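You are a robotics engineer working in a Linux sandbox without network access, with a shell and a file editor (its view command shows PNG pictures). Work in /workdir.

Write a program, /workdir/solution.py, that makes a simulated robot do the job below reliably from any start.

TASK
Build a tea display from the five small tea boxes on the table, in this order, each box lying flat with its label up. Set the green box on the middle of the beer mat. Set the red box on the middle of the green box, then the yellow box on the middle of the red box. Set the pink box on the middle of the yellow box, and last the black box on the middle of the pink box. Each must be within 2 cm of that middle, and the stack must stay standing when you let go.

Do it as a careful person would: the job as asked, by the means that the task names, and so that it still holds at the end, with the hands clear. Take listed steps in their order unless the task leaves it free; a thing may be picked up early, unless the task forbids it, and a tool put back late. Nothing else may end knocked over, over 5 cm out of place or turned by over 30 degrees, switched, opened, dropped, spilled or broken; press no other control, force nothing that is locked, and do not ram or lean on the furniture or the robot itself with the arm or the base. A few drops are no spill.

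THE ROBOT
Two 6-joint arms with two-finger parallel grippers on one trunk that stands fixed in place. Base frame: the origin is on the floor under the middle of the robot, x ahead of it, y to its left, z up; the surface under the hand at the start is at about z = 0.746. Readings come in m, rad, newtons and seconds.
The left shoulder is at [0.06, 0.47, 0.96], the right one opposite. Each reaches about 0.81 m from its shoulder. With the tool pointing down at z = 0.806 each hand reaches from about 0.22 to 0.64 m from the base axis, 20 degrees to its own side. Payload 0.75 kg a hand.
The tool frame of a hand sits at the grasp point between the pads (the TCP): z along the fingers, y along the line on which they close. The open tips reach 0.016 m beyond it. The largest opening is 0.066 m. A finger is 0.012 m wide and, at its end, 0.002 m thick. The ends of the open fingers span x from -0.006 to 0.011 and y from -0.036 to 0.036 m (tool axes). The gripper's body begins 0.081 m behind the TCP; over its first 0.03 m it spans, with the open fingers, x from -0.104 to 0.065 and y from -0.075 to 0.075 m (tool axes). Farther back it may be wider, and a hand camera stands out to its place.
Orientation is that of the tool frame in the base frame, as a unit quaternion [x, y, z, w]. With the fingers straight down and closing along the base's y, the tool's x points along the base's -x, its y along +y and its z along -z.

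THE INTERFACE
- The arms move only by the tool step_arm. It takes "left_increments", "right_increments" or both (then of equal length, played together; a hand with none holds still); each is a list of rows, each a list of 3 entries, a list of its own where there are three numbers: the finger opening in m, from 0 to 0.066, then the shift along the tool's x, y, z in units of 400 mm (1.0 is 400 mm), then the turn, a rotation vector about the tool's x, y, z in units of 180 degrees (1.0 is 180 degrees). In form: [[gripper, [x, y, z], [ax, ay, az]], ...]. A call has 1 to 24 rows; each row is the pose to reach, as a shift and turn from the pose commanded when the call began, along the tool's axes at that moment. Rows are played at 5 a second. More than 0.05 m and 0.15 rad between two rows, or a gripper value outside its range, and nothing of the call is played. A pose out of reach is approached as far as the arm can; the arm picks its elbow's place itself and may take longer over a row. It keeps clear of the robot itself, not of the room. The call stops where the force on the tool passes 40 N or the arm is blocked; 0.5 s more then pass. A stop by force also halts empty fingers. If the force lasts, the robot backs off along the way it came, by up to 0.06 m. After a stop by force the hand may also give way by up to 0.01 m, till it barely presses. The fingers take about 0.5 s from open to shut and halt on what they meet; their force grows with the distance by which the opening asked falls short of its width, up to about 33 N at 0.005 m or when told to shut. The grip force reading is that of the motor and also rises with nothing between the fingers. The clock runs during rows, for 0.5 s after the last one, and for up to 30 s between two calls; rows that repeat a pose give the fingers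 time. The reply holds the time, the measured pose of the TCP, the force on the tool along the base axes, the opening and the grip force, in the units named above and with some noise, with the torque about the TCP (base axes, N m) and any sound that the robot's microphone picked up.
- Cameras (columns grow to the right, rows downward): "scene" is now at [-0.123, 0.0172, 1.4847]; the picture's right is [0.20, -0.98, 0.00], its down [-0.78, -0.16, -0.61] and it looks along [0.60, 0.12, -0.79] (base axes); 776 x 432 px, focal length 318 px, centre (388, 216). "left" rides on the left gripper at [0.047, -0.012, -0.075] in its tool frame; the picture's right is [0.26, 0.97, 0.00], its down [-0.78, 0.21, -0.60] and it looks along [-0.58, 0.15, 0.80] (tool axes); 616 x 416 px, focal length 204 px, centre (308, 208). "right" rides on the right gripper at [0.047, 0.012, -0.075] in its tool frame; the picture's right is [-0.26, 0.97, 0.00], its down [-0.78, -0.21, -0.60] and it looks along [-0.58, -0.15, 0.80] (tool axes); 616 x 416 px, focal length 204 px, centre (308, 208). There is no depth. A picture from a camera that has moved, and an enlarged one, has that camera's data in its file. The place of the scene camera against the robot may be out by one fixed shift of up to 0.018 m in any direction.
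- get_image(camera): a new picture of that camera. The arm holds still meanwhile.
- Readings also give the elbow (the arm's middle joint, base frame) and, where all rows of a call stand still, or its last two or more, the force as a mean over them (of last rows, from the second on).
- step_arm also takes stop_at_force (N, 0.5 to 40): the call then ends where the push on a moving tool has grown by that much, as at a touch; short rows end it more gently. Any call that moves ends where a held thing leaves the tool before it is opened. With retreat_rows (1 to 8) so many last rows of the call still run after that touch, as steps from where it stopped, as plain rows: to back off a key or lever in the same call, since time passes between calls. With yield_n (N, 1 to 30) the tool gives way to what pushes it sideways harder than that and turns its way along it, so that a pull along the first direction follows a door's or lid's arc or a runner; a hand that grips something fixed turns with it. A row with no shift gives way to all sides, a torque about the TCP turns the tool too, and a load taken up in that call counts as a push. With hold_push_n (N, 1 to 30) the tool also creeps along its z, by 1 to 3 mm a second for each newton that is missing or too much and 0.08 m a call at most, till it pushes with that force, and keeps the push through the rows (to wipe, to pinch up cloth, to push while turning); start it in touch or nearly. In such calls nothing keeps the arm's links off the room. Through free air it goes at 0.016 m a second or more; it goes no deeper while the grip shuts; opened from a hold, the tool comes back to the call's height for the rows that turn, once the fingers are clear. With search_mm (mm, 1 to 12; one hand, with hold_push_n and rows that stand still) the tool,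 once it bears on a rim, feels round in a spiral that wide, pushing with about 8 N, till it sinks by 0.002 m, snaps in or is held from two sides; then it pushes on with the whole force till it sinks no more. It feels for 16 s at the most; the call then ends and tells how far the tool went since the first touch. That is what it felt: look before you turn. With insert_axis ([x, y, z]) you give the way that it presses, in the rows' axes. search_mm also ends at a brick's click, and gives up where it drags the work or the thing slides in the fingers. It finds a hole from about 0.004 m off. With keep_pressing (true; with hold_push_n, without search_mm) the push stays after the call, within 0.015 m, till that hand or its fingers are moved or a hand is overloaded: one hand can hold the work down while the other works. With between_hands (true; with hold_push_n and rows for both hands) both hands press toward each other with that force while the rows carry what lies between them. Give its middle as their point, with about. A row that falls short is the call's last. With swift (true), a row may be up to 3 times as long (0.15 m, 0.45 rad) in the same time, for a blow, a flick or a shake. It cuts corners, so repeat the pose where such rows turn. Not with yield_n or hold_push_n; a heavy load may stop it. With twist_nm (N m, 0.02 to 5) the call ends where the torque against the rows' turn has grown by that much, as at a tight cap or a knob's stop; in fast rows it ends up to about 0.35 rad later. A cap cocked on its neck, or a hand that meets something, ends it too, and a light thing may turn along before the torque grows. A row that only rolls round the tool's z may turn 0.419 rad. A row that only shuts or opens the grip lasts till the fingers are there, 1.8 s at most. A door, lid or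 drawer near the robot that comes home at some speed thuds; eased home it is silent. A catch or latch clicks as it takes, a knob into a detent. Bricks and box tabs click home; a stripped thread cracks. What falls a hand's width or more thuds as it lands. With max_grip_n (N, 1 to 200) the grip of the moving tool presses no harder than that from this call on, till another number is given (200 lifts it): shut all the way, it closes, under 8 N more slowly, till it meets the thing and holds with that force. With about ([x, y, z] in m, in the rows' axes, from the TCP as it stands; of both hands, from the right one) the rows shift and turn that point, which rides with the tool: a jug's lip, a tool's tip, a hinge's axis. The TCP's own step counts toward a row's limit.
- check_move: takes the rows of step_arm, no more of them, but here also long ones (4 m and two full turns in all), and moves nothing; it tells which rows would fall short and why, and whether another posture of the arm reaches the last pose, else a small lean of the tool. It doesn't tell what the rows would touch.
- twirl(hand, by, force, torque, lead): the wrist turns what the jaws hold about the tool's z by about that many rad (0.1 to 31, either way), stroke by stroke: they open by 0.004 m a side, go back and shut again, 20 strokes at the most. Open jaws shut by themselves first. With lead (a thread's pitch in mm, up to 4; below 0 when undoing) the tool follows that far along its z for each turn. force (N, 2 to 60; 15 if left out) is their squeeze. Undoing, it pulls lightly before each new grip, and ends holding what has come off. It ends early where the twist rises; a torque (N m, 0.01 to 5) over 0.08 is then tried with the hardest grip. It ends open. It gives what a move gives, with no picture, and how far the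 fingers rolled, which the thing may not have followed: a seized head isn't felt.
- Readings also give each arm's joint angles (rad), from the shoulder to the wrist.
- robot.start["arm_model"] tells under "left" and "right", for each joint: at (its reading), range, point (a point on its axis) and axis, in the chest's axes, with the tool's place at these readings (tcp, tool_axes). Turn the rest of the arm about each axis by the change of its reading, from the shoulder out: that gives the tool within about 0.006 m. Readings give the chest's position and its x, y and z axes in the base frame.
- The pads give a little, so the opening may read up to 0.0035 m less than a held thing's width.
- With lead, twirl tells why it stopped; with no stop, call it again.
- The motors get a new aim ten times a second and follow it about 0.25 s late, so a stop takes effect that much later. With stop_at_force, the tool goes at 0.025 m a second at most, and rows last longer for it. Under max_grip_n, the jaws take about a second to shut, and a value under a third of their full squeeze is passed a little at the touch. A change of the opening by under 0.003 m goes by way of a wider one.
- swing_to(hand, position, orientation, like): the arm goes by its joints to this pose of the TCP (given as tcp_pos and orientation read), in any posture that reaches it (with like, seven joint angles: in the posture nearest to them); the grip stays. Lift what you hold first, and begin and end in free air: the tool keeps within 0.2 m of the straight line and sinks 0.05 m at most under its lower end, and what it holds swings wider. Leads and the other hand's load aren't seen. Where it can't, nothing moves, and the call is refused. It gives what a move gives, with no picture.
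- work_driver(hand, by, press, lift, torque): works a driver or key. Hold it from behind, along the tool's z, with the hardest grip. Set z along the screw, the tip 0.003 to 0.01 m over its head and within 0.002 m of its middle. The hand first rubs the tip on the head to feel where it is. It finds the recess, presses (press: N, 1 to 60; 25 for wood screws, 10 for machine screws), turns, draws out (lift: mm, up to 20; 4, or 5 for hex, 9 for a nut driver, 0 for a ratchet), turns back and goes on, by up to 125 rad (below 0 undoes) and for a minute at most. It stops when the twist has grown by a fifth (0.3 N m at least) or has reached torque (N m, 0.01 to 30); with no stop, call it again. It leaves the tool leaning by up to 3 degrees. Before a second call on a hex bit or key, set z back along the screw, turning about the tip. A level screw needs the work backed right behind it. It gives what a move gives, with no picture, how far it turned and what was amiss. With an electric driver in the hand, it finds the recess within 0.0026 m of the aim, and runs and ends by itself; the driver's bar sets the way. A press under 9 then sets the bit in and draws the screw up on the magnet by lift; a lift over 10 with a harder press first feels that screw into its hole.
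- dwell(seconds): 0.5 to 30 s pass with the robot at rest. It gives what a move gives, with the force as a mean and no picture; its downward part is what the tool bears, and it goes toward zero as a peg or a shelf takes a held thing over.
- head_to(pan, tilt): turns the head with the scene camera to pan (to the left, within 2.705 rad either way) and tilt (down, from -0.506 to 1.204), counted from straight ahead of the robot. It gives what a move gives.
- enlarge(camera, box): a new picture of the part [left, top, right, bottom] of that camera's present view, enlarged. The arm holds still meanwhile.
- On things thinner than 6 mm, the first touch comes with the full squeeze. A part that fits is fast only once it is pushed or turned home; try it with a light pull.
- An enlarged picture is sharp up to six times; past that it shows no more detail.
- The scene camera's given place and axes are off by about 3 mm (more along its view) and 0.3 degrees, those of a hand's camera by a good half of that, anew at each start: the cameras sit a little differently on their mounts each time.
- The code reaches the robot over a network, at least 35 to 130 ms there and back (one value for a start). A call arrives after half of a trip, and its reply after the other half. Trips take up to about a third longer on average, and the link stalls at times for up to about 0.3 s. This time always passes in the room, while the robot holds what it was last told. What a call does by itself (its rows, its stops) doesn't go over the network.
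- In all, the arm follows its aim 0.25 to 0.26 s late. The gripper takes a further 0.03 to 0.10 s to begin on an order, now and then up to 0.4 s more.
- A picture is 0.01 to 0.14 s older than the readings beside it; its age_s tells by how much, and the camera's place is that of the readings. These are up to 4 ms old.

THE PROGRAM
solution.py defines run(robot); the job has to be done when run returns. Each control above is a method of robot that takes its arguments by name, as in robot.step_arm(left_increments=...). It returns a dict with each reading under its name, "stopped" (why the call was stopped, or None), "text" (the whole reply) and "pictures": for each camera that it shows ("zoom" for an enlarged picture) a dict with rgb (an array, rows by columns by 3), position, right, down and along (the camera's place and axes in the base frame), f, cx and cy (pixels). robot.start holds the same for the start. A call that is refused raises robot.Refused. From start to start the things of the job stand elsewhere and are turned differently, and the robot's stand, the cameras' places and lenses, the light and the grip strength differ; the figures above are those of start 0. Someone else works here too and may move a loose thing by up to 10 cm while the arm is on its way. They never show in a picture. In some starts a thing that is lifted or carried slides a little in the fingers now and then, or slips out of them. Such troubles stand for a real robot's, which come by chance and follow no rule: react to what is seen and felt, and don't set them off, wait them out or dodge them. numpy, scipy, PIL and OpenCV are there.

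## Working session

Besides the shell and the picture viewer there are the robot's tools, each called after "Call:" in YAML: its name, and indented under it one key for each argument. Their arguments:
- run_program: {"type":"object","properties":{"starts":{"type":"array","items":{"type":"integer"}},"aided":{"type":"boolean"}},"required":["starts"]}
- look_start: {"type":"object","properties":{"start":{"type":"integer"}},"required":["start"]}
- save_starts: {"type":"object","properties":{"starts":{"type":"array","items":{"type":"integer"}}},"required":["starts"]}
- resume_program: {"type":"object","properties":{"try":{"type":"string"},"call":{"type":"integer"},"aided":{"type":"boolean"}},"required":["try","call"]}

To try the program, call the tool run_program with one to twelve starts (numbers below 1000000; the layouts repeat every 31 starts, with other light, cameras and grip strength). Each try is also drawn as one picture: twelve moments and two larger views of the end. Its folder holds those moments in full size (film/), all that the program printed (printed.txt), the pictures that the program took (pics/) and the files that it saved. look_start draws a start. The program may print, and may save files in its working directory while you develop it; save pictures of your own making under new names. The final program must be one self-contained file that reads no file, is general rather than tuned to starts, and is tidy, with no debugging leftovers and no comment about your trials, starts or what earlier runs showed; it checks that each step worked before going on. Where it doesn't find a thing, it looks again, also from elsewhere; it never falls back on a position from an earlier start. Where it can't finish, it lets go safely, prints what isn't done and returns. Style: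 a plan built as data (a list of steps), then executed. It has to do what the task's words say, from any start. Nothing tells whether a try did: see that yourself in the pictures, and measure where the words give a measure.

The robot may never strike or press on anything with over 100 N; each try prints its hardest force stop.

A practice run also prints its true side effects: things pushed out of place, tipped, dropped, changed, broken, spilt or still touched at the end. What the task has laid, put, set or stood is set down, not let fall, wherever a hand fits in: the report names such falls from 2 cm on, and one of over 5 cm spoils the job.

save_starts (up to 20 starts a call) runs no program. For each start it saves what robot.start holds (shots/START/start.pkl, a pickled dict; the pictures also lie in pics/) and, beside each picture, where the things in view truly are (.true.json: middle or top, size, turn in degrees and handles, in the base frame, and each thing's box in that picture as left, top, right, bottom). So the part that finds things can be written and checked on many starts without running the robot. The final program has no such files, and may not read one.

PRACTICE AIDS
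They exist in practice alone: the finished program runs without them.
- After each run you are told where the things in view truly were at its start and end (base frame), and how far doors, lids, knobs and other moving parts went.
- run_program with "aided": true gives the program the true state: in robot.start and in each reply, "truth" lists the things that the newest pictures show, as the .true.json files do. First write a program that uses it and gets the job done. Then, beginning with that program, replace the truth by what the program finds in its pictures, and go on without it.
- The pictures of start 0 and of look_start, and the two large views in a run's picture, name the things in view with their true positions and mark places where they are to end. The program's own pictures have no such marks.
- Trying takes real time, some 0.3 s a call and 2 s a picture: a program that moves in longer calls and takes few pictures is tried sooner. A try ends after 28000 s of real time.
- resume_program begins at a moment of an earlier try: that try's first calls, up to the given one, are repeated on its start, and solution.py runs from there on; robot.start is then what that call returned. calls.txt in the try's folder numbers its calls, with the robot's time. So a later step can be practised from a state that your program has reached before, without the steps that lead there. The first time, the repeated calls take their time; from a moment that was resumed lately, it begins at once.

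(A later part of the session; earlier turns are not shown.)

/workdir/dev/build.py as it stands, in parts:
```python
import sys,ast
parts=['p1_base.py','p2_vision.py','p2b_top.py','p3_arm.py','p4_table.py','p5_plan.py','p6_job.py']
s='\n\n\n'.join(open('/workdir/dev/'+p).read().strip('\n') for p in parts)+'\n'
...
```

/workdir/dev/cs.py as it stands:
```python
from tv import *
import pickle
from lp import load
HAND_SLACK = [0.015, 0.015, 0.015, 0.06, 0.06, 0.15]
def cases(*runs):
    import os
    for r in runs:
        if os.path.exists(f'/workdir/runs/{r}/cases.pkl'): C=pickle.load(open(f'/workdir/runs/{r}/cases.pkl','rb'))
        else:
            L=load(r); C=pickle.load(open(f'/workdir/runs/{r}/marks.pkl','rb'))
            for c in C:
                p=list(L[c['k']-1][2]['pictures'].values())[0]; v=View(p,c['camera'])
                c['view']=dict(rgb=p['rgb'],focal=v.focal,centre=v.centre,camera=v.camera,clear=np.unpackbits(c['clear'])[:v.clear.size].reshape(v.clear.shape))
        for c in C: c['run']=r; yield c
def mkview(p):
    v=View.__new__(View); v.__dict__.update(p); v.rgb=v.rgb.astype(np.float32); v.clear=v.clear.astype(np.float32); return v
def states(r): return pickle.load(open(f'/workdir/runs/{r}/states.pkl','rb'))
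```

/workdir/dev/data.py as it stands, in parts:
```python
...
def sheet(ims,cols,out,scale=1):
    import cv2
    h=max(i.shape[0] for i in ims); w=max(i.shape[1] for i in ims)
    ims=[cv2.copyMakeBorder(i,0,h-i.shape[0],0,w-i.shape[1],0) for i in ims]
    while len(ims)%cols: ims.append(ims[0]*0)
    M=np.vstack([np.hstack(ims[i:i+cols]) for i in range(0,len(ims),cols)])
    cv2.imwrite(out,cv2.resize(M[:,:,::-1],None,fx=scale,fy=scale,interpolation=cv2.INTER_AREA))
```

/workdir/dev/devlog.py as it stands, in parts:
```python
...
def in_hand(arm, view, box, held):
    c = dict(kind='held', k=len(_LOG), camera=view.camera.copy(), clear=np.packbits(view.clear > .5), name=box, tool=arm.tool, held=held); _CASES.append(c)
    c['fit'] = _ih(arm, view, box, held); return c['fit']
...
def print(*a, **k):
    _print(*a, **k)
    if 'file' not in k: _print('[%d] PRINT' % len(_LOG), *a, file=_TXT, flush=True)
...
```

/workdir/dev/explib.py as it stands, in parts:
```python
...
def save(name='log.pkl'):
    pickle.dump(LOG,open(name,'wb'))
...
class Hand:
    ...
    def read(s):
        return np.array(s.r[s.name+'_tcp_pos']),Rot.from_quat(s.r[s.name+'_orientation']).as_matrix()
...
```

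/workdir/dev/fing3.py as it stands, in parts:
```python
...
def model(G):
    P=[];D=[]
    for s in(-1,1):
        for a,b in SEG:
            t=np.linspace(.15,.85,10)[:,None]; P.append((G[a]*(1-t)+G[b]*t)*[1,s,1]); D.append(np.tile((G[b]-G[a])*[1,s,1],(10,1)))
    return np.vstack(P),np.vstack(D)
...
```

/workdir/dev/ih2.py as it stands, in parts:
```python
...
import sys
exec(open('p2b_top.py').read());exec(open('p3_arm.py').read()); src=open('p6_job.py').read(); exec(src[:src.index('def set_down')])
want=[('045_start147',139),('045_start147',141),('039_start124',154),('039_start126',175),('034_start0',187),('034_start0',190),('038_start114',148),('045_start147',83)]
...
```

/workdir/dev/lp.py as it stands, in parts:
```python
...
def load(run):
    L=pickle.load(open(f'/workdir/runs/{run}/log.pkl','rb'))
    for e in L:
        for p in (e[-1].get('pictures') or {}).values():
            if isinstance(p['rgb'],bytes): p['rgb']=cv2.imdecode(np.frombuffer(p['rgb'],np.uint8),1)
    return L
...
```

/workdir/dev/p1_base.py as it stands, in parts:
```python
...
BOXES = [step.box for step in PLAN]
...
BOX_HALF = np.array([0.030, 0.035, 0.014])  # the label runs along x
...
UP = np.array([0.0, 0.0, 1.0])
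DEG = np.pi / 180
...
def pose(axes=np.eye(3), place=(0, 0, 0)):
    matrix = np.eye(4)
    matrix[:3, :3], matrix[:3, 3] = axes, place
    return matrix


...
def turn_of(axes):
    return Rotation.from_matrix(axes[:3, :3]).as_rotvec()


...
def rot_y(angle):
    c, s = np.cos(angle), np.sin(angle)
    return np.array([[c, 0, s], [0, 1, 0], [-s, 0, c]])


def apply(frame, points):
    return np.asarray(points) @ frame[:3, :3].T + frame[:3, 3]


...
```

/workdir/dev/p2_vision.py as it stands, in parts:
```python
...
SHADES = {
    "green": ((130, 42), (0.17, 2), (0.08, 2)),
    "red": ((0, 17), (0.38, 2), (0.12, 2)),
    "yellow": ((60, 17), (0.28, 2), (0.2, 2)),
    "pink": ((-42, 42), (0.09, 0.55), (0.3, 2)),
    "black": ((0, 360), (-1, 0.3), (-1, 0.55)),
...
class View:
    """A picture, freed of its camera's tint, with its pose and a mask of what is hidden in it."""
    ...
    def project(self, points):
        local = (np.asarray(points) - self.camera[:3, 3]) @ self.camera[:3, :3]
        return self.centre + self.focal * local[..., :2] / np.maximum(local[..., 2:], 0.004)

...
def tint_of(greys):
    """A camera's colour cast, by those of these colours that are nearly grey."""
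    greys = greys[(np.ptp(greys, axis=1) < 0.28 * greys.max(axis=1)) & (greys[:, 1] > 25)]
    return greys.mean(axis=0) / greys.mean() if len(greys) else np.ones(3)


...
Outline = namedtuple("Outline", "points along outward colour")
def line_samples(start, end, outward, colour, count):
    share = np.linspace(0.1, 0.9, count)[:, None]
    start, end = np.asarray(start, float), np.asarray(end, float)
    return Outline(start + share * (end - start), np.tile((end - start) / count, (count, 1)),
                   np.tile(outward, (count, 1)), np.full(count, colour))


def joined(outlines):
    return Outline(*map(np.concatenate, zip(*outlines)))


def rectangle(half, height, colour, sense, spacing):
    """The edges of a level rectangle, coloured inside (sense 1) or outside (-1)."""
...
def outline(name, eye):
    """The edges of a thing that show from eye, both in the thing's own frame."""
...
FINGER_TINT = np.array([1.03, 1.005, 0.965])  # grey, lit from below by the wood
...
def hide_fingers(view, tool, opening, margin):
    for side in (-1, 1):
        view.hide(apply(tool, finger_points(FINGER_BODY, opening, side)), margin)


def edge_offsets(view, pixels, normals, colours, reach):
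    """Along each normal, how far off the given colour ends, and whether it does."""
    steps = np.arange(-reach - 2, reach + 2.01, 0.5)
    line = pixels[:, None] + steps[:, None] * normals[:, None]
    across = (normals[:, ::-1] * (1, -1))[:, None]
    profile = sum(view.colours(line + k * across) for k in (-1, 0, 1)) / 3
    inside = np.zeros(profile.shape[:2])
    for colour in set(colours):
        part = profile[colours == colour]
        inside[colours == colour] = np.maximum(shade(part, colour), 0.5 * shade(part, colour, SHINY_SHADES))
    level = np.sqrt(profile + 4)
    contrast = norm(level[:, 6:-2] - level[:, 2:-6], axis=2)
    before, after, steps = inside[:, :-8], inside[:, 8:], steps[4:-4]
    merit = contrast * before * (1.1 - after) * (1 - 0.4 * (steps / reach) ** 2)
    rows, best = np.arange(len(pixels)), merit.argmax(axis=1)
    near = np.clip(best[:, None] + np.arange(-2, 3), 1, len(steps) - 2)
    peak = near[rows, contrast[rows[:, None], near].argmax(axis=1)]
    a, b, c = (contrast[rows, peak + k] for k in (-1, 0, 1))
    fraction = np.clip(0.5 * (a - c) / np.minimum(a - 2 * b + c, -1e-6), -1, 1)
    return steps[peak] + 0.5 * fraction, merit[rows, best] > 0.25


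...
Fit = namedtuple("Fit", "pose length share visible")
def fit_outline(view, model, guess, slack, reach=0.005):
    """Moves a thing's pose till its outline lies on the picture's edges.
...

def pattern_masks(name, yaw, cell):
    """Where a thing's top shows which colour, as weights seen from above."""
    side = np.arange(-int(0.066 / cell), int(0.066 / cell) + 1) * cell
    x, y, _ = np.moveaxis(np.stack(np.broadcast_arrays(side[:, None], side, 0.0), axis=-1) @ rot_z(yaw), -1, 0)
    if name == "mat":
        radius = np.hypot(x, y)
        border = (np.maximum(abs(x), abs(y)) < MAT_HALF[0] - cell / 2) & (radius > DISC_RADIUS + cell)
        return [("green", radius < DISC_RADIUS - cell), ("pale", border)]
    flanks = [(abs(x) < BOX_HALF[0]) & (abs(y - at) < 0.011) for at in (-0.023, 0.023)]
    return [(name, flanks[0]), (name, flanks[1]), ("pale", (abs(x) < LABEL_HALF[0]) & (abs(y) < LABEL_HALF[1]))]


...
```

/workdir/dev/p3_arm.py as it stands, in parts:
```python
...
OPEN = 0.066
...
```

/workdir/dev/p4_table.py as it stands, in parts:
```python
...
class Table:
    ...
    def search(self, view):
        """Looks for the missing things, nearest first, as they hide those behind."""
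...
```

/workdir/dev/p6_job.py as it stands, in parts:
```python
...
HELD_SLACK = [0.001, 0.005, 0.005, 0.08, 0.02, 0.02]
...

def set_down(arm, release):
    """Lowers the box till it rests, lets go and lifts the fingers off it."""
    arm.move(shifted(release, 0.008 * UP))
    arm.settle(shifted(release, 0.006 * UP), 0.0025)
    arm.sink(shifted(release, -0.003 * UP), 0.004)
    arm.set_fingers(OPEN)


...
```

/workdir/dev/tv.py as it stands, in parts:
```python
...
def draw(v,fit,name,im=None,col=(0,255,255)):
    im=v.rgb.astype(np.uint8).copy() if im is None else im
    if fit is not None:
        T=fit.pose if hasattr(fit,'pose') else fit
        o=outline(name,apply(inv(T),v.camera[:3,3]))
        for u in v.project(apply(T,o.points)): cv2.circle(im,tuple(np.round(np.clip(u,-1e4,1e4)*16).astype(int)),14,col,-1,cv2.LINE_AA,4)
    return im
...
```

```bash
cd /workdir/dev; cat > sd.py <<'E'
import re,glob,sys,numpy as np
# the moves of each setting down: dz after each
rows=[]
for f in sorted(sum((glob.glob('/workdir/runs/%s*/dev.txt'%a) for a in sys.argv[1:]),[])):
    L=open(f).read().split('\n'); n=0
    for i,l in enumerate(L):
        if 'CARRY' in l: n=0
        if 'in hand' in l:
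            n+=1
            if n==2:
                ms=[]
                for m in L[i+1:]:
                    if 'STOPPED' in m: ms.append(('STOP',)); continue
                    g=re.search(r'move \w t \S+ \[(.*?)\] err mm \[(.*?)\].*dz (\S+) elbow (\S+) lag.* F \[(.*?)\] w (\S+)',m)
                    if not g or float(g[6])>0.063: break
                    ms.append((float(g[1].split()[2]),float(g[3]),np.array(g[2].split(),float),float(g[4]),float(g[5].split()[2])))
                rows.append((f.split('/')[3],l.split()[0],ms))
print(len(rows), np.bincount([len(r[2]) for r in rows]))
D=np.array([[r[2][0][1],r[2][-1][1]] for r in rows if r[2] and len(r[2][-1])>1 and len(r[2][0])>1])
print(np.percentile(D,[0,1,10,50,90,99,100],axis=0).T)
for r in rows:
    if len(r[2])>4 or any(len(m)==1 or m[1]>4.5 for m in r[2]):
        print(r[0],r[1],' '.join('STOP' if len(m)==1 else '%.0f:%+.1f(F%d)'%(m[0]*1e3,m[1],m[4]) for m in r[2]),'elbow',r[2][0][3])
E
python3 sd.py 02 03 04 | cut -c1-200
```

```text
355 [  0   2 232  94  17   8   1   0   0   1]
[[-6.8   -5.692 -2.66  -0.1    1.7    3.246  7.9  ]
 [-2.5    0.9    1.7    2.8    3.6    4.822 13.8  ]]
021_start21 [138] 863:+0.9(F6) 861:-3.2(F4) 861:-3.3(F0) 861:+1.0(F0) 852:+3.3(F6) elbow 1.1
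021_start23 [134] 890:-0.8(F-2) 879:+6.2(F8) 879:+5.5(F5) elbow 0.98
021_start24 [37] 782:+0.6(F5) 771:+5.2(F10) 771:+5.2(F9) elbow 1.3
021_start28 [68] 838:-1.5(F6) 827:+5.8(F7) 827:+4.2(F8) elbow 1.12
021_start30 [144] 887:+3.4(F9) 885:+3.5(F10) 885:-0.6(F4) 876:+4.1(F12) 876:+3.7(F13) elbow 1.57
024_start17 [129] 863:+0.6(F6) 861:-4.2(F-6) 861:-2.2(F-9) 852:+4.3(F6) 852:+3.3(F4) elbow 0.98
032_start40 [44] 805:-0.0(F5) 794:+4.8(F11) 794:+4.3(F14) elbow 1.69
032_start5 [80] 809:-2.1(F5) 798:+5.1(F9) 798:+4.1(F8) elbow 0.87
034_start0 [40] 781:+2.1(F5) 779:-1.8(F5) 779:-5.6(F4) 779:-0.9(F-8) 770:+3.0(F6) elbow 0.99
034_start0 [87] 810:-0.1(F5) 799:+5.1(F5) 799:+2.5(F6) elbow 0.97
037_start17 [117] 806:+1.2(F5) 804:-4.2(F-7) 804:-3.5(F2) 804:-2.3(F2) 795:+4.6(F5) 795:+3.3(F6) elbow 0.74
037_start18 [240] 835:-3.1(F5) 824:+4.7(F7) 824:+3.7(F7) elbow 0.92
037_start18 [290] 891:-2.2(F0) 880:+6.8(F8) 880:+4.5(F9) elbow 0.91
038_start116 [128] 890:+3.0(F6) 888:-4.2(F-2) 888:-3.0(F-9) 888:+0.9(F-9) 879:+3.3(F8) elbow 0.91
039_start124 [64] 809:-6.0(F5) 807:-0.9(F-7) 798:+5.8(F5) 798:+3.0(F7) elbow 1.01
039_start124 [156] 888:+1.0(F8) 886:+3.0(F-5) 886:+2.5(F-2) 877:+4.9(F12) 877:+5.5(F4) elbow 0.82
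039_start126 [175] 887:+1.4(F0) 885:+1.3(F4) 876:+6.3(F11) 876:+4.1(F14) elbow 0.82
039_start129 [174] 892:+2.2(F6) 890:-2.8(F-2) 890:-2.3(F-6) 890:+1.3(F-6) 881:+3.6(F6) elbow 1.03
039_start135 [164] 890:+1.3(F6) 888:-3.8(F4) 888:-2.8(F-10) 888:-1.2(F-4) 879:+3.6(F6) elbow 0.91
045_start147 [141] 874:+7.9(F9) 872:+9.9(F12) 872:+6.5(F18) 872:+5.3(F16) 872:+4.9(F23) 872:+4.4(F22) STOP 863:+14.6(F12) 863:+13.8(F18) elbow 0.26
```

```bash
cd /workdir/dev; python3 - <<'E'
import pickle,cv2,numpy as np
C=pickle.load(open('/tmp/held.pkl','rb'))
for c in C:
    v=c['view']; v['rgb']=cv2.imencode('.png',v['rgb'])[1].tobytes(); v['clear']=np.packbits(v['clear'])
pickle.dump(C,open('/tmp/held2.pkl','wb'))
E
rm /tmp/held.pkl; ls -la /tmp/held2.pkl
cat > hl.py <<'E'
from cs import *
exec(open('p2b_top.py').read());exec(open('p3_arm.py').read()); src=open('p6_job.py').read(); exec(src[:src.index('def set_down')])
C=pickle.load(open('/tmp/held2.pkl','rb'))
def hv(c):
    p=c['view']; rgb=cv2.imdecode(np.frombuffer(p['rgb'],np.uint8),1)
    v=mkview(dict(p,rgb=rgb,clear=np.unpackbits(p['clear'])[:rgb.size//3].reshape(rgb.shape[:2])))
    fv=View.__new__(View); fv.__dict__.update(v.__dict__); fv.clear=np.ones_like(v.clear); hide_fingers(fv,c['tool'],OPEN-.008,0)
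    g=v.rgb[ndimage.binary_erosion(v.clear==0,iterations=6)]
    v.rgb=np.where(v.rgb>252,v.rgb,np.minimum(v.rgb/np.float32(tint_of(g)/FINGER_TINT),255)).astype(np.float32)
    return v
class A: pass
def arm(c): a=A(); a.tool=c['tool']; return a
def dd(a,b):
    d=inv(a)@b; return np.r_[d[1:3,3]*1e3,turn_of(d)[0]/DEG]
def elev(c):
    e=apply(inv(c['tool']@c['held']),c['view']['camera'][:3,3]); return np.degrees(np.arctan2(e[2]-.014,abs(e[1])-.035))
E
cat > h1.py <<'E'
from hl import *
R=[]
for c in C:
    v=hv(c); n=c['name']
    f=fit_outline(v,lambda e:outline(n,e),c['tool']@c['fit'],HELD_SLACK,.002)
    R.append((f.share,elev(c),BOXES.index(n)))
R=np.array(R); np.save('/tmp/h1.npy',R)
for b in range(5):
    r=R[R[:,2]==b]; print(BOXES[b],len(r),np.percentile(r[:,0],[0,2,10,25,50]))
print(np.percentile(R[:,1],[0,5,25,50,75,95,100]))
for lo,hi in((0,20),(20,30),(30,40),(40,55),(55,100)):
    r=R[(R[:,1]>=lo)&(R[:,1]<hi)]; print(lo,hi,len(r),len(r) and np.percentile(r[:,0],[0,2,10,25,50]))
E
time python3 h1.py
```

```text
-rw-r--r-- 1 agent agent 321019961 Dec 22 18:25 /tmp/held2.pkl
green 173 [0.   0.42 0.73 0.81 0.89]
red 162 [0.04 0.66 0.79 0.87 0.92]
yellow 175 [0.   0.39 0.65 0.81 0.9 ]
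pink 170 [0.   0.13 0.6  0.83 0.89]
black 158 [0.34 0.48 0.7  0.78 0.88]
[-2.26 12.93 23.9  34.77 47.28 79.97 80.89]
0 20 97 [0.41 0.41 0.52 0.85 0.96]
20 30 238 [0.   0.38 0.57 0.75 0.9 ]
30 40 235 [0.   0.57 0.76 0.84 0.9 ]
40 55 93 [0.   0.55 0.81 0.87 0.9 ]
55 100 174 [0.   0.35 0.78 0.83 0.88]
real	0m33.585s
user	0m33.156s
sys	0m0.576s
```

```bash
cd /workdir/dev; cat > hvv.py <<'E'
from hl import *
def end_outline(name, eye, sp=0.003):
    rim = rectangle(BOX_HALF[::2], np.sign(eye[1]) * BOX_HALF[1], name, 1, sp)
    return Outline(*(part[:, [0, 2, 1]] for part in rim[:3]), rim.colour)
def crease(name,eye):
    y=np.sign(eye[1])*BOX_HALF[1]
    return line_samples((-.03,y,.014),(.03,y,.014),UP,name,12)
def m_old(n,e): return outline(n,e)
def m_crease(n,e):
    return joined([outline(n,e),crease(n,e)]) if abs(e[1])>.045 and e[2]>.014 else outline(n,e)
def m_end(n,e):
    return end_outline(n,e) if e[2]-.014<1.2*(abs(e[1])-.035) else outline(n,e)
MODELS=dict(old=m_old,crease=m_crease,end=m_end)
E
cat > h2.py <<'E'
from hvv import *
R=np.load('/tmp/h1.npy'); out={k:[] for k in MODELS}
for c in C:
    v=hv(c); n=c['name']
    for k,m in MODELS.items():
        f=fit_outline(v,lambda e:m(n,e),c['tool']@c['held'],HELD_SLACK)
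        out[k].append([*dd(c['tool']@c['fit'],f.pose),f.share,f.visible,f.length])
pickle.dump(out,open('/tmp/h2.pkl','wb'))
still=np.array([norm(dd(c['held'],c['fit']))<4 for c in C])
for k,o in out.items():
    o=np.array(o)
    for lo,hi in((0,20),(20,30),(30,40),(40,50),(50,100)):
        g=(R[:,0]>.8)&still&(R[:,1]>=lo)&(R[:,1]<hi); a=still&(R[:,1]>=lo)&(R[:,1]<hi)
        print(k,lo,g.sum(),'mean',o[g,:3].mean(0),'sd',o[g,:3].std(0),'max',abs(o[g,:3]).max(0),'share',np.percentile(o[a,3],[2,10,25,50]),'vis',o[a,4].mean().round(2))
E
time python3 h2.py
```

```text
old 0 68 mean [-0.01 -0.08 -0.01] sd [0.08 0.61 0.05] max [0.62 5.05 0.35] share [0.41 0.48 0.84 0.96] vis 0.76
old 20 145 mean [-0.01  0.   -0.  ] sd [0.12 0.05 0.09] max [0.94 0.46 0.76] share [0.38 0.62 0.76 0.92] vis 0.83
old 30 184 mean [0.   0.   0.01] sd [0.09 0.05 0.16] max [0.72 0.38 1.74] share [0.57 0.77 0.85 0.91] vis 0.83
old 40 70 mean [ 0.   -0.02 -0.02] sd [0.18 0.1  0.14] max [1.02 0.54 1.07] share [0.5  0.81 0.88 0.91] vis 0.83
old 50 121 mean [-0.01 -0.02 -0.01] sd [0.12 0.13 0.12] max [0.94 0.95 0.65] share [0.09 0.77 0.81 0.88] vis 0.81
crease 0 68 mean [0.07 0.03 0.07] sd [0.22 0.11 0.23] max [0.95 0.52 1.41] share [0.49 0.56 0.77 0.88] vis 0.75
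crease 20 145 mean [-0.04 -0.01 -0.05] sd [0.14 0.06 0.16] max [0.94 0.47 0.79] share [0.44 0.59 0.72 0.83] vis 0.81
crease 30 184 mean [-0.  0.  0.] sd [0.11 0.06 0.21] max [0.72 0.51 1.74] share [0.59 0.72 0.78 0.82] vis 0.81
crease 40 70 mean [-0.09 -0.05  0.01] sd [0.3  0.11 0.35] max [1.11 0.41 1.35] share [0.4  0.67 0.72 0.76] vis 0.84
crease 50 121 mean [-0.02 -0.02  0.01] sd [0.13 0.13 0.2 ] max [0.92 0.95 1.68] share [0.07 0.62 0.65 0.7 ] vis 0.83
end 0 68 mean [-0.   -0.29  0.43] sd [0.27 0.39 0.81] max [1.1  1.15 2.01] share [0.57 0.68 0.84 0.98] vis 0.8
end 20 145 mean [-0.11 -0.42  0.19] sd [0.28 0.4  1.04] max [1.01 1.69 3.36] share [0.34 0.6  0.7  0.89] vis 0.83
end 30 184 mean [-0.1  -0.73  0.98] sd [0.32 0.44 1.32] max [1.02 1.72 3.23] share [0.33 0.63 0.7  0.85] vis 0.88
end 40 70 mean [-0.19 -1.07  0.81] sd [0.4  0.4  1.53] max [1.13 2.34 3.25] share [0.12 0.55 0.58 0.83] vis 0.97
end 50 121 mean [-0.01 -0.02 -0.01] sd [0.12 0.13 0.12] max [0.94 0.95 0.65] share [0.09 0.77 0.81 0.88] vis 0.81
real	1m1.225s
user	1m0.674s
sys	0m0.667s
```

```bash
cd /workdir/dev; cat > h3.py <<'E'
from hvv import *
out=[]
for i,c in enumerate(C):
    v=hv(c); n=c['name']; T=c['tool']; held=c['held']
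    base=fit_outline(v,lambda e:outline(n,e),T@held,HELD_SLACK)
    h=in_hand(arm(c),v,n,held)
    v=hv(c); f=fit_outline(v,lambda e:outline(n,e),T@h,HELD_SLACK,.002)
    if norm(dd(base.pose,T@h))>2 or norm(dd(held,h))>7:
        out.append((i,base,h,f)); print(len(out)-1,c['run'],c['k'],n,'el %d'%elev(c),'base',dd(T@held,base.pose),'%.2f %d'%(base.share,base.length),'alt',dd(held,h),'%.2f %d'%(f.share,f.length),flush=True)
pickle.dump([(i,tuple(b),h,tuple(f)) for i,b,h,f in out],open('/tmp/h3.pkl','wb'))
E
time python3 h3.py
```

```text
0 012_start13 56 green el 12 base [-0.46 -2.82  1.14] 0.33 220 alt [  1.62 -12.47 -14.8 ] 1.00 406
1 021_start22 142 black el 24 base [-0.36 -0.31  1.26] 0.33 218 alt [-0.05 -5.27  2.92] 0.93 626
2 021_start23 84 yellow el 24 base [-1.62  1.68  0.05] 0.43 276 alt [-0.  0.  0.] 0.43 276
3 021_start23 132 black el 13 base [-0.34 -0.27  0.73] 0.71 277 alt [-0.    3.85 -9.03] 0.56 363
4 021_start24 62 red el 14 base [-2.29  1.24  3.51] 0.72 282 alt [-1.93  3.84 -1.59] 1.00 415
5 021_start26 88 yellow el 22 base [-2.21  0.91  0.18] 0.43 278 alt [ 0. -0. -0.] 0.43 278
6 021_start26 90 yellow el 22 base [-1.49  1.26  0.75] 0.39 252 alt [ 0. -0. -0.] 0.39 252
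7 021_start29 117 pink el 23 base [-0.29 -1.42  0.87] 0.21 136 alt [ 0.19 -6.34  3.43] 0.92 600
8 021_start30 142 black el 25 base [0.94 3.56 0.89] 0.43 279 alt [ 1.24  7.18 14.47] 0.50 345
9 032_start4 52 red el 76 base [ 0.12 -7.12  3.92] 0.83 593 alt [-0.14 -8.05  4.88] 0.82 581
10 032_start43 160 black el 36 base [-0.95  1.3   0.26] 0.26 183 alt [-0.4  -5.52  3.62] 0.74 509
11 032_start7 52 green el 14 base [ 0.28 -0.23 -0.16] 0.43 294 alt [-0.74  2.71  5.34] 0.46 318
12 032_start7 74 red el 12 base [-0.68  2.13  0.27] 0.69 285 alt [-3.3  -3.35  7.87] 0.76 306
13 032_start89 95 yellow el 14 base [-2.12 -0.41 -0.84] 0.42 257 alt [-1.7   2.22 -6.72] 0.50 317
14 032_start89 97 yellow el 14 base [-2.01 -0.24 -1.04] 0.41 252 alt [ 0. -0.  0.] 0.41 250
15 034_start0 154 pink el 14 base [ 0.27 -1.2   0.47] 0.38 236 alt [0.25 3.85 0.59] 1.00 389
16 034_start0 187 black el 24 base [0.15 2.04 0.5 ] 0.52 344 alt [-0.17  6.26 14.4 ] 0.57 395
17 034_start0 190 black el 42 base [ 0.01 -0.75 -2.17] 0.52 356 alt [ -1.    -3.86 -14.01] 0.99 636
18 034_start3 36 green el 37 base [1.12 0.47 0.01] 0.18 123 alt [  0.46 -20.87  -0.7 ] 0.89 625
19 034_start3 168 black el 37 base [ 2.31 -3.38  0.46] 0.52 343 alt [ 1.82 -5.39 -7.18] 0.85 560
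20 034_start6 154 pink el 23 base [-0.69 -0.47  0.13] 0.25 169 alt [ -0.47 -14.11   0.06] 0.99 675
21 034_start8 19 green el 80 base [-0.26  0.03 -0.04] 0.19 139 alt [ -2.34 -16.33  -0.26] 0.97 679
22 036_start1 46 yellow el -2 base [1.01 0.32 0.2 ] 0.75 308 alt [ 5.17  6.23 -8.91] 0.83 336
23 037_start13 106 yellow el 23 base [-2.86 -3.75  2.46] 0.52 333 alt [-1.53 -4.56  7.11] 0.80 509
24 038_start114 146 black el 48 base [-0.48 -3.58 -0.56] 0.49 339 alt [-1.66 -7.31  6.81] 0.90 595
25 038_start117 134 black el 47 base [-1.16 -6.17  6.17] 0.93 608 alt [-1.16 -6.17  6.17] 0.87 570
26 038_start118 133 black el 34 base [-0.67 -5.49  5.02] 0.96 664 alt [-0.67 -5.49  5.02] 0.97 669
27 039_start124 154 black el 23 base [0.46 3.01 2.85] 0.30 203 alt [0. 0. 0.] 0.27 186
28 039_start124 156 black el 34 base [ 0.05 -0.13 -0.07] 0.44 311 alt [ 1.01 -3.95 -7.15] 0.51 344
29 039_start126 175 black el 23 base [ 0.13 -0.16 -0.23] 0.49 314 alt [-1.25  3.92  8.2 ] 0.52 351
30 039_start129 80 red el 25 base [-1.16 -6.4   5.7 ] 1.00 651 alt [-1.16 -6.4   5.7 ] 1.00 652
31 039_start135 19 green el 13 base [ 0.7  -0.    0.61] 0.24 93 alt [ 0.7  -6.53  3.29] 0.98 414
32 039_start135 139 pink el 35 base [-0.31 -6.95  5.84] 0.91 611 alt [-0.31 -6.95  5.84] 0.96 641
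33 040_start13 147 pink el 79 base [-0.66 -5.01  4.95] 0.89 637 alt [-0.66 -5.01  4.95] 0.89 637
34 042_start26 100 yellow el 22 base [-2.61  3.05 -0.45] 0.42 265 alt [-0. -0.  0.] 0.40 249
35 042_start26 102 yellow el 22 base [-2.68  2.96 -0.42] 0.43 273 alt [0. 0. 0.] 0.43 273
36 043_start28 67 red el 34 base [-0.03 -0.12  0.87] 0.16 110 alt [ 0.7  -9.86  3.61] 0.88 579
37 045_start147 60 red el 24 base [ 0.13 -1.04  0.79] 0.19 123 alt [ 0.48 -6.25  2.77] 0.79 530
38 045_start147 83 yellow el 24 base [ 0.   -2.25  1.42] 0.16 106 alt [-0.27 -7.81  3.86] 0.58 388
39 045_start147 117 pink el 24 base [-2.22  0.04  1.17] 0.24 151 alt [0. 0. 0.] 0.22 141
40 045_start147 139 black el 24 base [-0.91  0.5   0.01] 0.48 312 alt [-0.53  3.58 -8.16] 0.45 309
41 045_start147 141 black el 24 base [-0.25 -0.15 -0.29] 0.44 308 alt [ 7.25  7.61 -0.87] 0.44 337
real	3m13.107s
user	3m12.145s
sys	0m0.903s
```

```bash
cd /workdir/dev; cat >> hvv.py <<'E'
import hl,tv,cs
_s=open('p2_vision.py').read()
_s=_s[_s.index('def edge_offsets'):_s.index('def pattern_masks')].replace("inside = np.zeros(profile.shape[:2])","inside = np.full(profile.shape[:2], 0.5)").replace("for colour in set(colours):","for colour in set(colours) & set(SHADES):")
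exec(_s)
def grazing(e): return e[2]-.014<1.2*(abs(e[1])-.035)
def anyc(o,mask): return o._replace(colour=np.where(mask,'any',o.colour))
def m_endany(n,e):
    if not grazing(e): return outline(n,e)
    o=end_outline(n,e); return anyc(o,o.outward[:,2]>0) if e[2]>.014 else o
def m_fullany(n,e):
    o=outline(n,e)
    if not grazing(e) or e[2]<.014: return o
    o=joined([o,crease(n,e)])
    return anyc(o,o.points[:,2]>.0139)
def m_rimany(n,e):
    o=m_fullany(n,e)
    if not grazing(e): return o
    k=np.maximum(abs(o.points[:,0])/.03,abs(o.points[:,1])/.035)>.99
    return Outline(*(p[k] for p in o))
MODELS=dict(old=m_old,endany=m_endany,fullany=m_fullany,rimany=m_rimany)
E
time python3 h2.py
```

```text
old 0 68 mean [-0.01 -0.08 -0.01] sd [0.08 0.61 0.05] max [0.62 5.05 0.35] share [0.41 0.48 0.84 0.96] vis 0.76
old 20 145 mean [-0.01  0.   -0.  ] sd [0.12 0.05 0.09] max [0.94 0.46 0.76] share [0.38 0.62 0.76 0.92] vis 0.83
old 30 184 mean [0.   0.   0.01] sd [0.09 0.05 0.16] max [0.72 0.38 1.74] share [0.57 0.77 0.85 0.91] vis 0.83
old 40 70 mean [ 0.   -0.02 -0.02] sd [0.18 0.1  0.14] max [1.02 0.54 1.07] share [0.5  0.81 0.88 0.91] vis 0.83
old 50 121 mean [-0.01 -0.02 -0.01] sd [0.12 0.13 0.12] max [0.94 0.95 0.65] share [0.09 0.77 0.81 0.88] vis 0.81
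endany 0 68 mean [-0.01 -0.32  0.48] sd [0.27 0.42 0.89] max [1.1  1.15 2.13] share [0.69 0.87 0.96 0.98] vis 0.8
endany 20 145 mean [-0.11 -0.43  0.23] sd [0.27 0.39 0.97] max [1.   1.58 3.45] share [0.5  0.73 0.89 0.96] vis 0.83
endany 30 184 mean [-0.09 -0.76  1.09] sd [0.32 0.46 1.42] max [1.06 1.74 4.53] share [0.45 0.77 0.94 0.98] vis 0.88
endany 40 70 mean [-0.18 -1.11  0.97] sd [0.4  0.37 1.67] max [1.04 2.33 3.47] share [0.39 0.88 0.94 0.97] vis 0.96
endany 50 121 mean [-0.01 -0.02 -0.01] sd [0.12 0.13 0.12] max [0.94 0.95 0.65] share [0.09 0.77 0.81 0.88] vis 0.81
fullany 0 68 mean [ 0.04 -0.09  0.15] sd [0.33 0.65 0.4 ] max [1.65 4.69 2.24] share [0.54 0.69 0.86 0.94] vis 0.75
fullany 20 145 mean [-0.06 -0.   -0.03] sd [0.39 0.5  0.4 ] max [2.63 3.7  3.78] share [0.48 0.68 0.79 0.92] vis 0.81
fullany 30 184 mean [-0.02 -0.01  0.01] sd [0.12 0.07 0.38] max [0.75 0.49 3.7 ] share [0.65 0.79 0.85 0.92] vis 0.81
fullany 40 70 mean [-0.1  -0.03  0.1 ] sd [0.3  0.14 0.48] max [0.9  0.5  1.46] share [0.52 0.71 0.78 0.86] vis 0.83
fullany 50 121 mean [-0.01 -0.02 -0.01] sd [0.12 0.13 0.12] max [0.94 0.95 0.65] share [0.09 0.77 0.81 0.88] vis 0.81
rimany 0 68 mean [ 0.03 -0.04  0.12] sd [0.33 0.32 0.38] max [1.64 2.21 2.24] share [0.67 0.84 0.9  0.96] vis 0.72
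rimany 20 145 mean [-0.13 -0.22  0.08] sd [0.37 0.42 0.4 ] max [2.56 3.88 3.75] share [0.58 0.73 0.86 0.94] vis 0.73
rimany 30 184 mean [ 0.01 -0.1   0.2 ] sd [0.41 0.47 0.63] max [1.32 2.92 3.14] share [0.5  0.71 0.81 0.93] vis 0.74
rimany 40 70 mean [-0.07 -0.1   0.35] sd [0.41 0.45 0.78] max [0.95 1.   2.09] share [0.42 0.66 0.72 0.85] vis 0.78
rimany 50 121 mean [-0.01 -0.02 -0.01] sd [0.12 0.13 0.12] max [0.94 0.95 0.65] share [0.09 0.77 0.81 0.88] vis 0.81
real	1m15.346s
user	1m13.573s
sys	0m0.664s
```

```bash
cd /workdir/dev; cat >> hvv.py <<'E'
def search(c,v,model,held,pen=.04,floor=300,enough=.85):
    T=c['tool']; n=c['name']; best=Fit(T@held,floor,0,0); base=None
    for size, (x, z, swing) in itertools.product((0, 1, 2), itertools.product((0, -1, 1), repeat=3)):
        if best.share < enough - 0.25 * (size == 2) and bool(size) == any((x, z, swing)):
            slip = pose(rot_y(0.12 * size * swing), (0.006 * size * x, 0, 0.006 * size * z))
            fit = fit_outline(v, lambda eye: model(n, eye), T @ slip @ held, HELD_SLACK)
            base=base or fit
            best = max(best, fit._replace(length=fit.length * (1 - pen * size)), key=lambda fit: fit.length)
    return base,best
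def drawm(v,T,n,model,im=None,col=(0,255,255)):
    im=v.rgb.astype(np.uint8).copy() if im is None else im
    o=model(n,apply(inv(T),v.camera[:3,3]))
    for u in v.project(apply(T,o.points)): cv2.circle(im,tuple(np.round(np.clip(u,-1e4,1e4)*16).astype(int)),14,col,-1,cv2.LINE_AA,4)
    return im
E
cat > h4.py <<'E'
from hvv import *
H=pickle.load(open('/tmp/h3.pkl','rb')); ims=[]
for j,(i,*_) in enumerate(H):
    c=C[i]; v=hv(c); T=c['tool']; s=''
    for k in ('endany','rimany'):
        base,best=search(c,v,MODELS[k],c['held'],floor=200)
        s+=' | %.2f %d -> %s %.2f %d'%(base.share,base.length,dd(T@c['held'],best.pose).round(1),best.share,best.length)
        if k=='endany': im=draw(v,best.pose,c['name']); cv2.putText(im,str(j),(150,70),0,.9,(255,255,0),2); ims.append(im[40:290,140:460])
    print(j,c['name'][:3],'el %d'%elev(c),s,flush=True)
sheet(ims[:21],5,'a.png',1.0); sheet(ims[21:],5,'b.png',1.0)
E
time python3 h4.py
```

```text
0 gre el 12  | 0.76 338 -> [ 0.4 -7.4 -7.4] 0.86 348 | 0.62 355 -> [-6.6  3.7  6.3] 0.73 410
1 bla el 24  | 1.00 429 -> [-0.  -5.5  3.3] 1.00 429 | 0.99 553 -> [-0.  -5.3  3.1] 0.99 553
2 yel el 24  | 0.69 271 -> [-1.7  1.7 -0.3] 0.69 271 | 0.77 406 -> [-1.7  1.7 -0.2] 0.77 406
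3 bla el 13  | 1.00 402 -> [-0.2  0.3 -0.4] 1.00 402 | 0.97 495 -> [-0.3  0.1 -0. ] 0.97 495
4 red el 14  | 0.95 382 -> [-2.   2.4  1.4] 0.95 382 | 0.92 498 -> [-1.7  2.6  1.5] 0.92 498
5 yel el 22  | 0.93 371 -> [-2.1  0.9  0.4] 0.93 371 | 1.00 533 -> [-1.9  1.5 -0.4] 1.00 533
6 yel el 22  | 0.93 371 -> [-2.2  0.7  0.7] 0.93 371 | 0.93 499 -> [-1.5  1.7 -0.4] 0.93 499
7 pin el 23  | 0.65 271 -> [ 0.1 -7.1  5.2] 1.00 413 | 0.81 448 -> [ 1.  -5.7  4. ] 0.81 448
8 bla el 25  | 1.00 395 -> [1.  3.2 0.2] 1.00 395 | 1.00 523 -> [1.  3.3 0.4] 1.00 523
9 red el 76  | 0.83 593 -> [-0.1 -8.   4.9] 0.90 610 | 0.83 593 -> [-0.1 -8.   4.9] 0.90 610
10 bla el 36  | 0.64 277 -> [-0.4 -6.6  6.5] 0.97 411 | 0.45 260 -> [ 0.6 -4.6  5.1] 0.88 492
11 gre el 14  | 0.96 427 -> [ 0.3 -0.6 -1. ] 0.96 427 | 1.00 574 -> [-0.1  0.  -0.2] 1.00 574
12 red el 12  | 1.00 417 -> [-0.7  2.3 -0.1] 1.00 417 | 1.00 545 -> [-0.6  2.6 -0.6] 1.00 545
13 yel el 14  | 0.96 384 -> [-2.2 -1.   0.3] 0.96 384 | 1.00 508 -> [-2.  -0.4 -0.5] 1.00 508
14 yel el 14  | 0.96 385 -> [-2.1 -0.7 -0. ] 0.96 385 | 0.97 493 -> [-2.  -0.5 -0.3] 0.97 493
15 pin el 14  | 1.00 379 -> [ 0.4  3.3 -0.4] 1.00 379 | 1.00 495 -> [0.2 3.9 0.5] 1.00 495
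16 bla el 24  | 0.96 388 -> [0.2 2.  0.3] 0.96 388 | 0.97 525 -> [0.2 2.1 0.7] 0.97 525
17 bla el 42  | 0.49 199 -> [-0.9 -2.1 -9.7] 0.91 348 | 0.56 307 -> [-5.   4.6 -8.5] 0.69 374
18 gre el 37  | 0.39 160 -> [  0.9 -21.5  -0.2] 1.00 379 | 0.36 203 -> [  0.9 -21.6  -0.1] 0.97 552
19 bla el 37  | 0.68 294 -> [ 1.8 -5.4 -7.2] 1.00 395 | 0.55 319 -> [ 1.9 -5.7 -7.5] 0.99 507
20 pin el 23  | 0.40 162 -> [ 9.2 -0.8 -9.2] 0.71 363 | 0.35 194 -> [ -0.6 -14.3  -0.1] 1.00 597
21 gre el 80  | 0.19 139 -> [ -2.3 -16.3  -0.3] 0.90 608 | 0.19 139 -> [ -2.3 -16.3  -0.3] 0.90 608
22 yel el -2  | 0.79 323 -> [1.  0.3 0.1] 0.79 323 | 0.75 308 -> [ 0.6  1.8 -3. ] 0.77 381
23 yel el 23  | 0.72 302 -> [-2.3 -5.3  7.2] 1.00 388 | 0.66 365 -> [-2.  -4.9  6.8] 0.91 463
24 bla el 48  | 0.51 225 -> [-1.7 -8.1  8.3] 1.00 424 | 0.46 276 -> [-1.7 -7.8  7.9] 1.00 561
25 bla el 47  | 0.57 252 -> [ 0.5 -3.5  7. ] 0.87 385 | 0.49 288 -> [-0.2 -5.1  8. ] 0.79 445
26 bla el 34  | 1.00 439 -> [-0.7 -5.7  5.4] 1.00 439 | 0.98 563 -> [-0.7 -5.6  5.2] 0.98 563
27 bla el 23  | 0.60 248 -> [ 4.7 -4.2 -5.5] 0.64 251 | 0.77 415 -> [1.2 1.5 0.6] 0.77 415
28 bla el 34  | 0.55 222 -> [ 0.8 -4.5 -9.2] 1.00 397 | 0.42 244 -> [ 0.7 -4.4 -9. ] 0.94 503
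29 bla el 23  | 1.00 390 -> [ 0.3 -0.2 -0. ] 1.00 390 | 0.92 484 -> [ 0.3 -0.4 -0.2] 0.92 484
30 red el 25  | 0.82 362 -> [-0.7 -5.7  5.3] 0.95 392 | 0.49 267 -> [-1.3 -6.6  6. ] 0.99 508
31 gre el 13  | 0.58 235 -> [ 0.9 -6.8  4.2] 1.00 417 | 0.61 314 -> [ 0.7 -7.9  6. ] 0.97 502
32 pin el 35  | 0.56 233 -> [ 0.1 -7.   7.6] 0.96 396 | 0.48 275 -> [-0.3 -6.9  5.8] 0.89 480
33 pin el 79  | 0.89 637 -> [-0.7 -5.   5. ] 0.89 637 | 0.89 637 -> [-0.7 -5.   5. ] 0.89 637
34 yel el 22  | 0.95 369 -> [-3.   2.3  0.6] 0.95 369 | 0.91 469 -> [-2.5  3.4 -0.8] 0.91 469
35 yel el 22  | 0.93 362 -> [-2.8  2.5  0.3] 0.93 362 | 0.91 472 -> [-2.3  3.4 -0.8] 0.91 472
36 red el 34  | 0.22 91 -> [  0.6 -10.5   4.2] 0.87 382 | 0.29 160 -> [  0.7 -10.1   3.7] 0.90 524
37 red el 24  | 1.00 439 -> [ 0.4 -6.3  2.5] 1.00 439 | 0.25 134 -> [ 0.3 -6.4  2.5] 0.98 525
38 yel el 24  | 0.27 111 -> [-0.4 -8.1  4.2] 0.94 393 | 0.22 119 -> [-0.4 -7.8  3.8] 0.96 513
39 pin el 24  | 0.57 226 -> [-2.1  0.4  0.2] 0.57 226 | 0.67 360 -> [-2.1  0.4  0.1] 0.67 360
40 bla el 24  | 1.00 403 -> [-1.   0.7 -0.6] 1.00 403 | 0.97 522 -> [-0.9  0.9 -0.9] 0.97 522
41 bla el 24  | 0.71 293 -> [-5.7 -6.5  2. ] 1.00 387 | 0.65 360 -> [-5.8 -6.6  2.1] 0.98 506
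real	0m12.925s
user	0m12.636s
sys	0m0.377s
```

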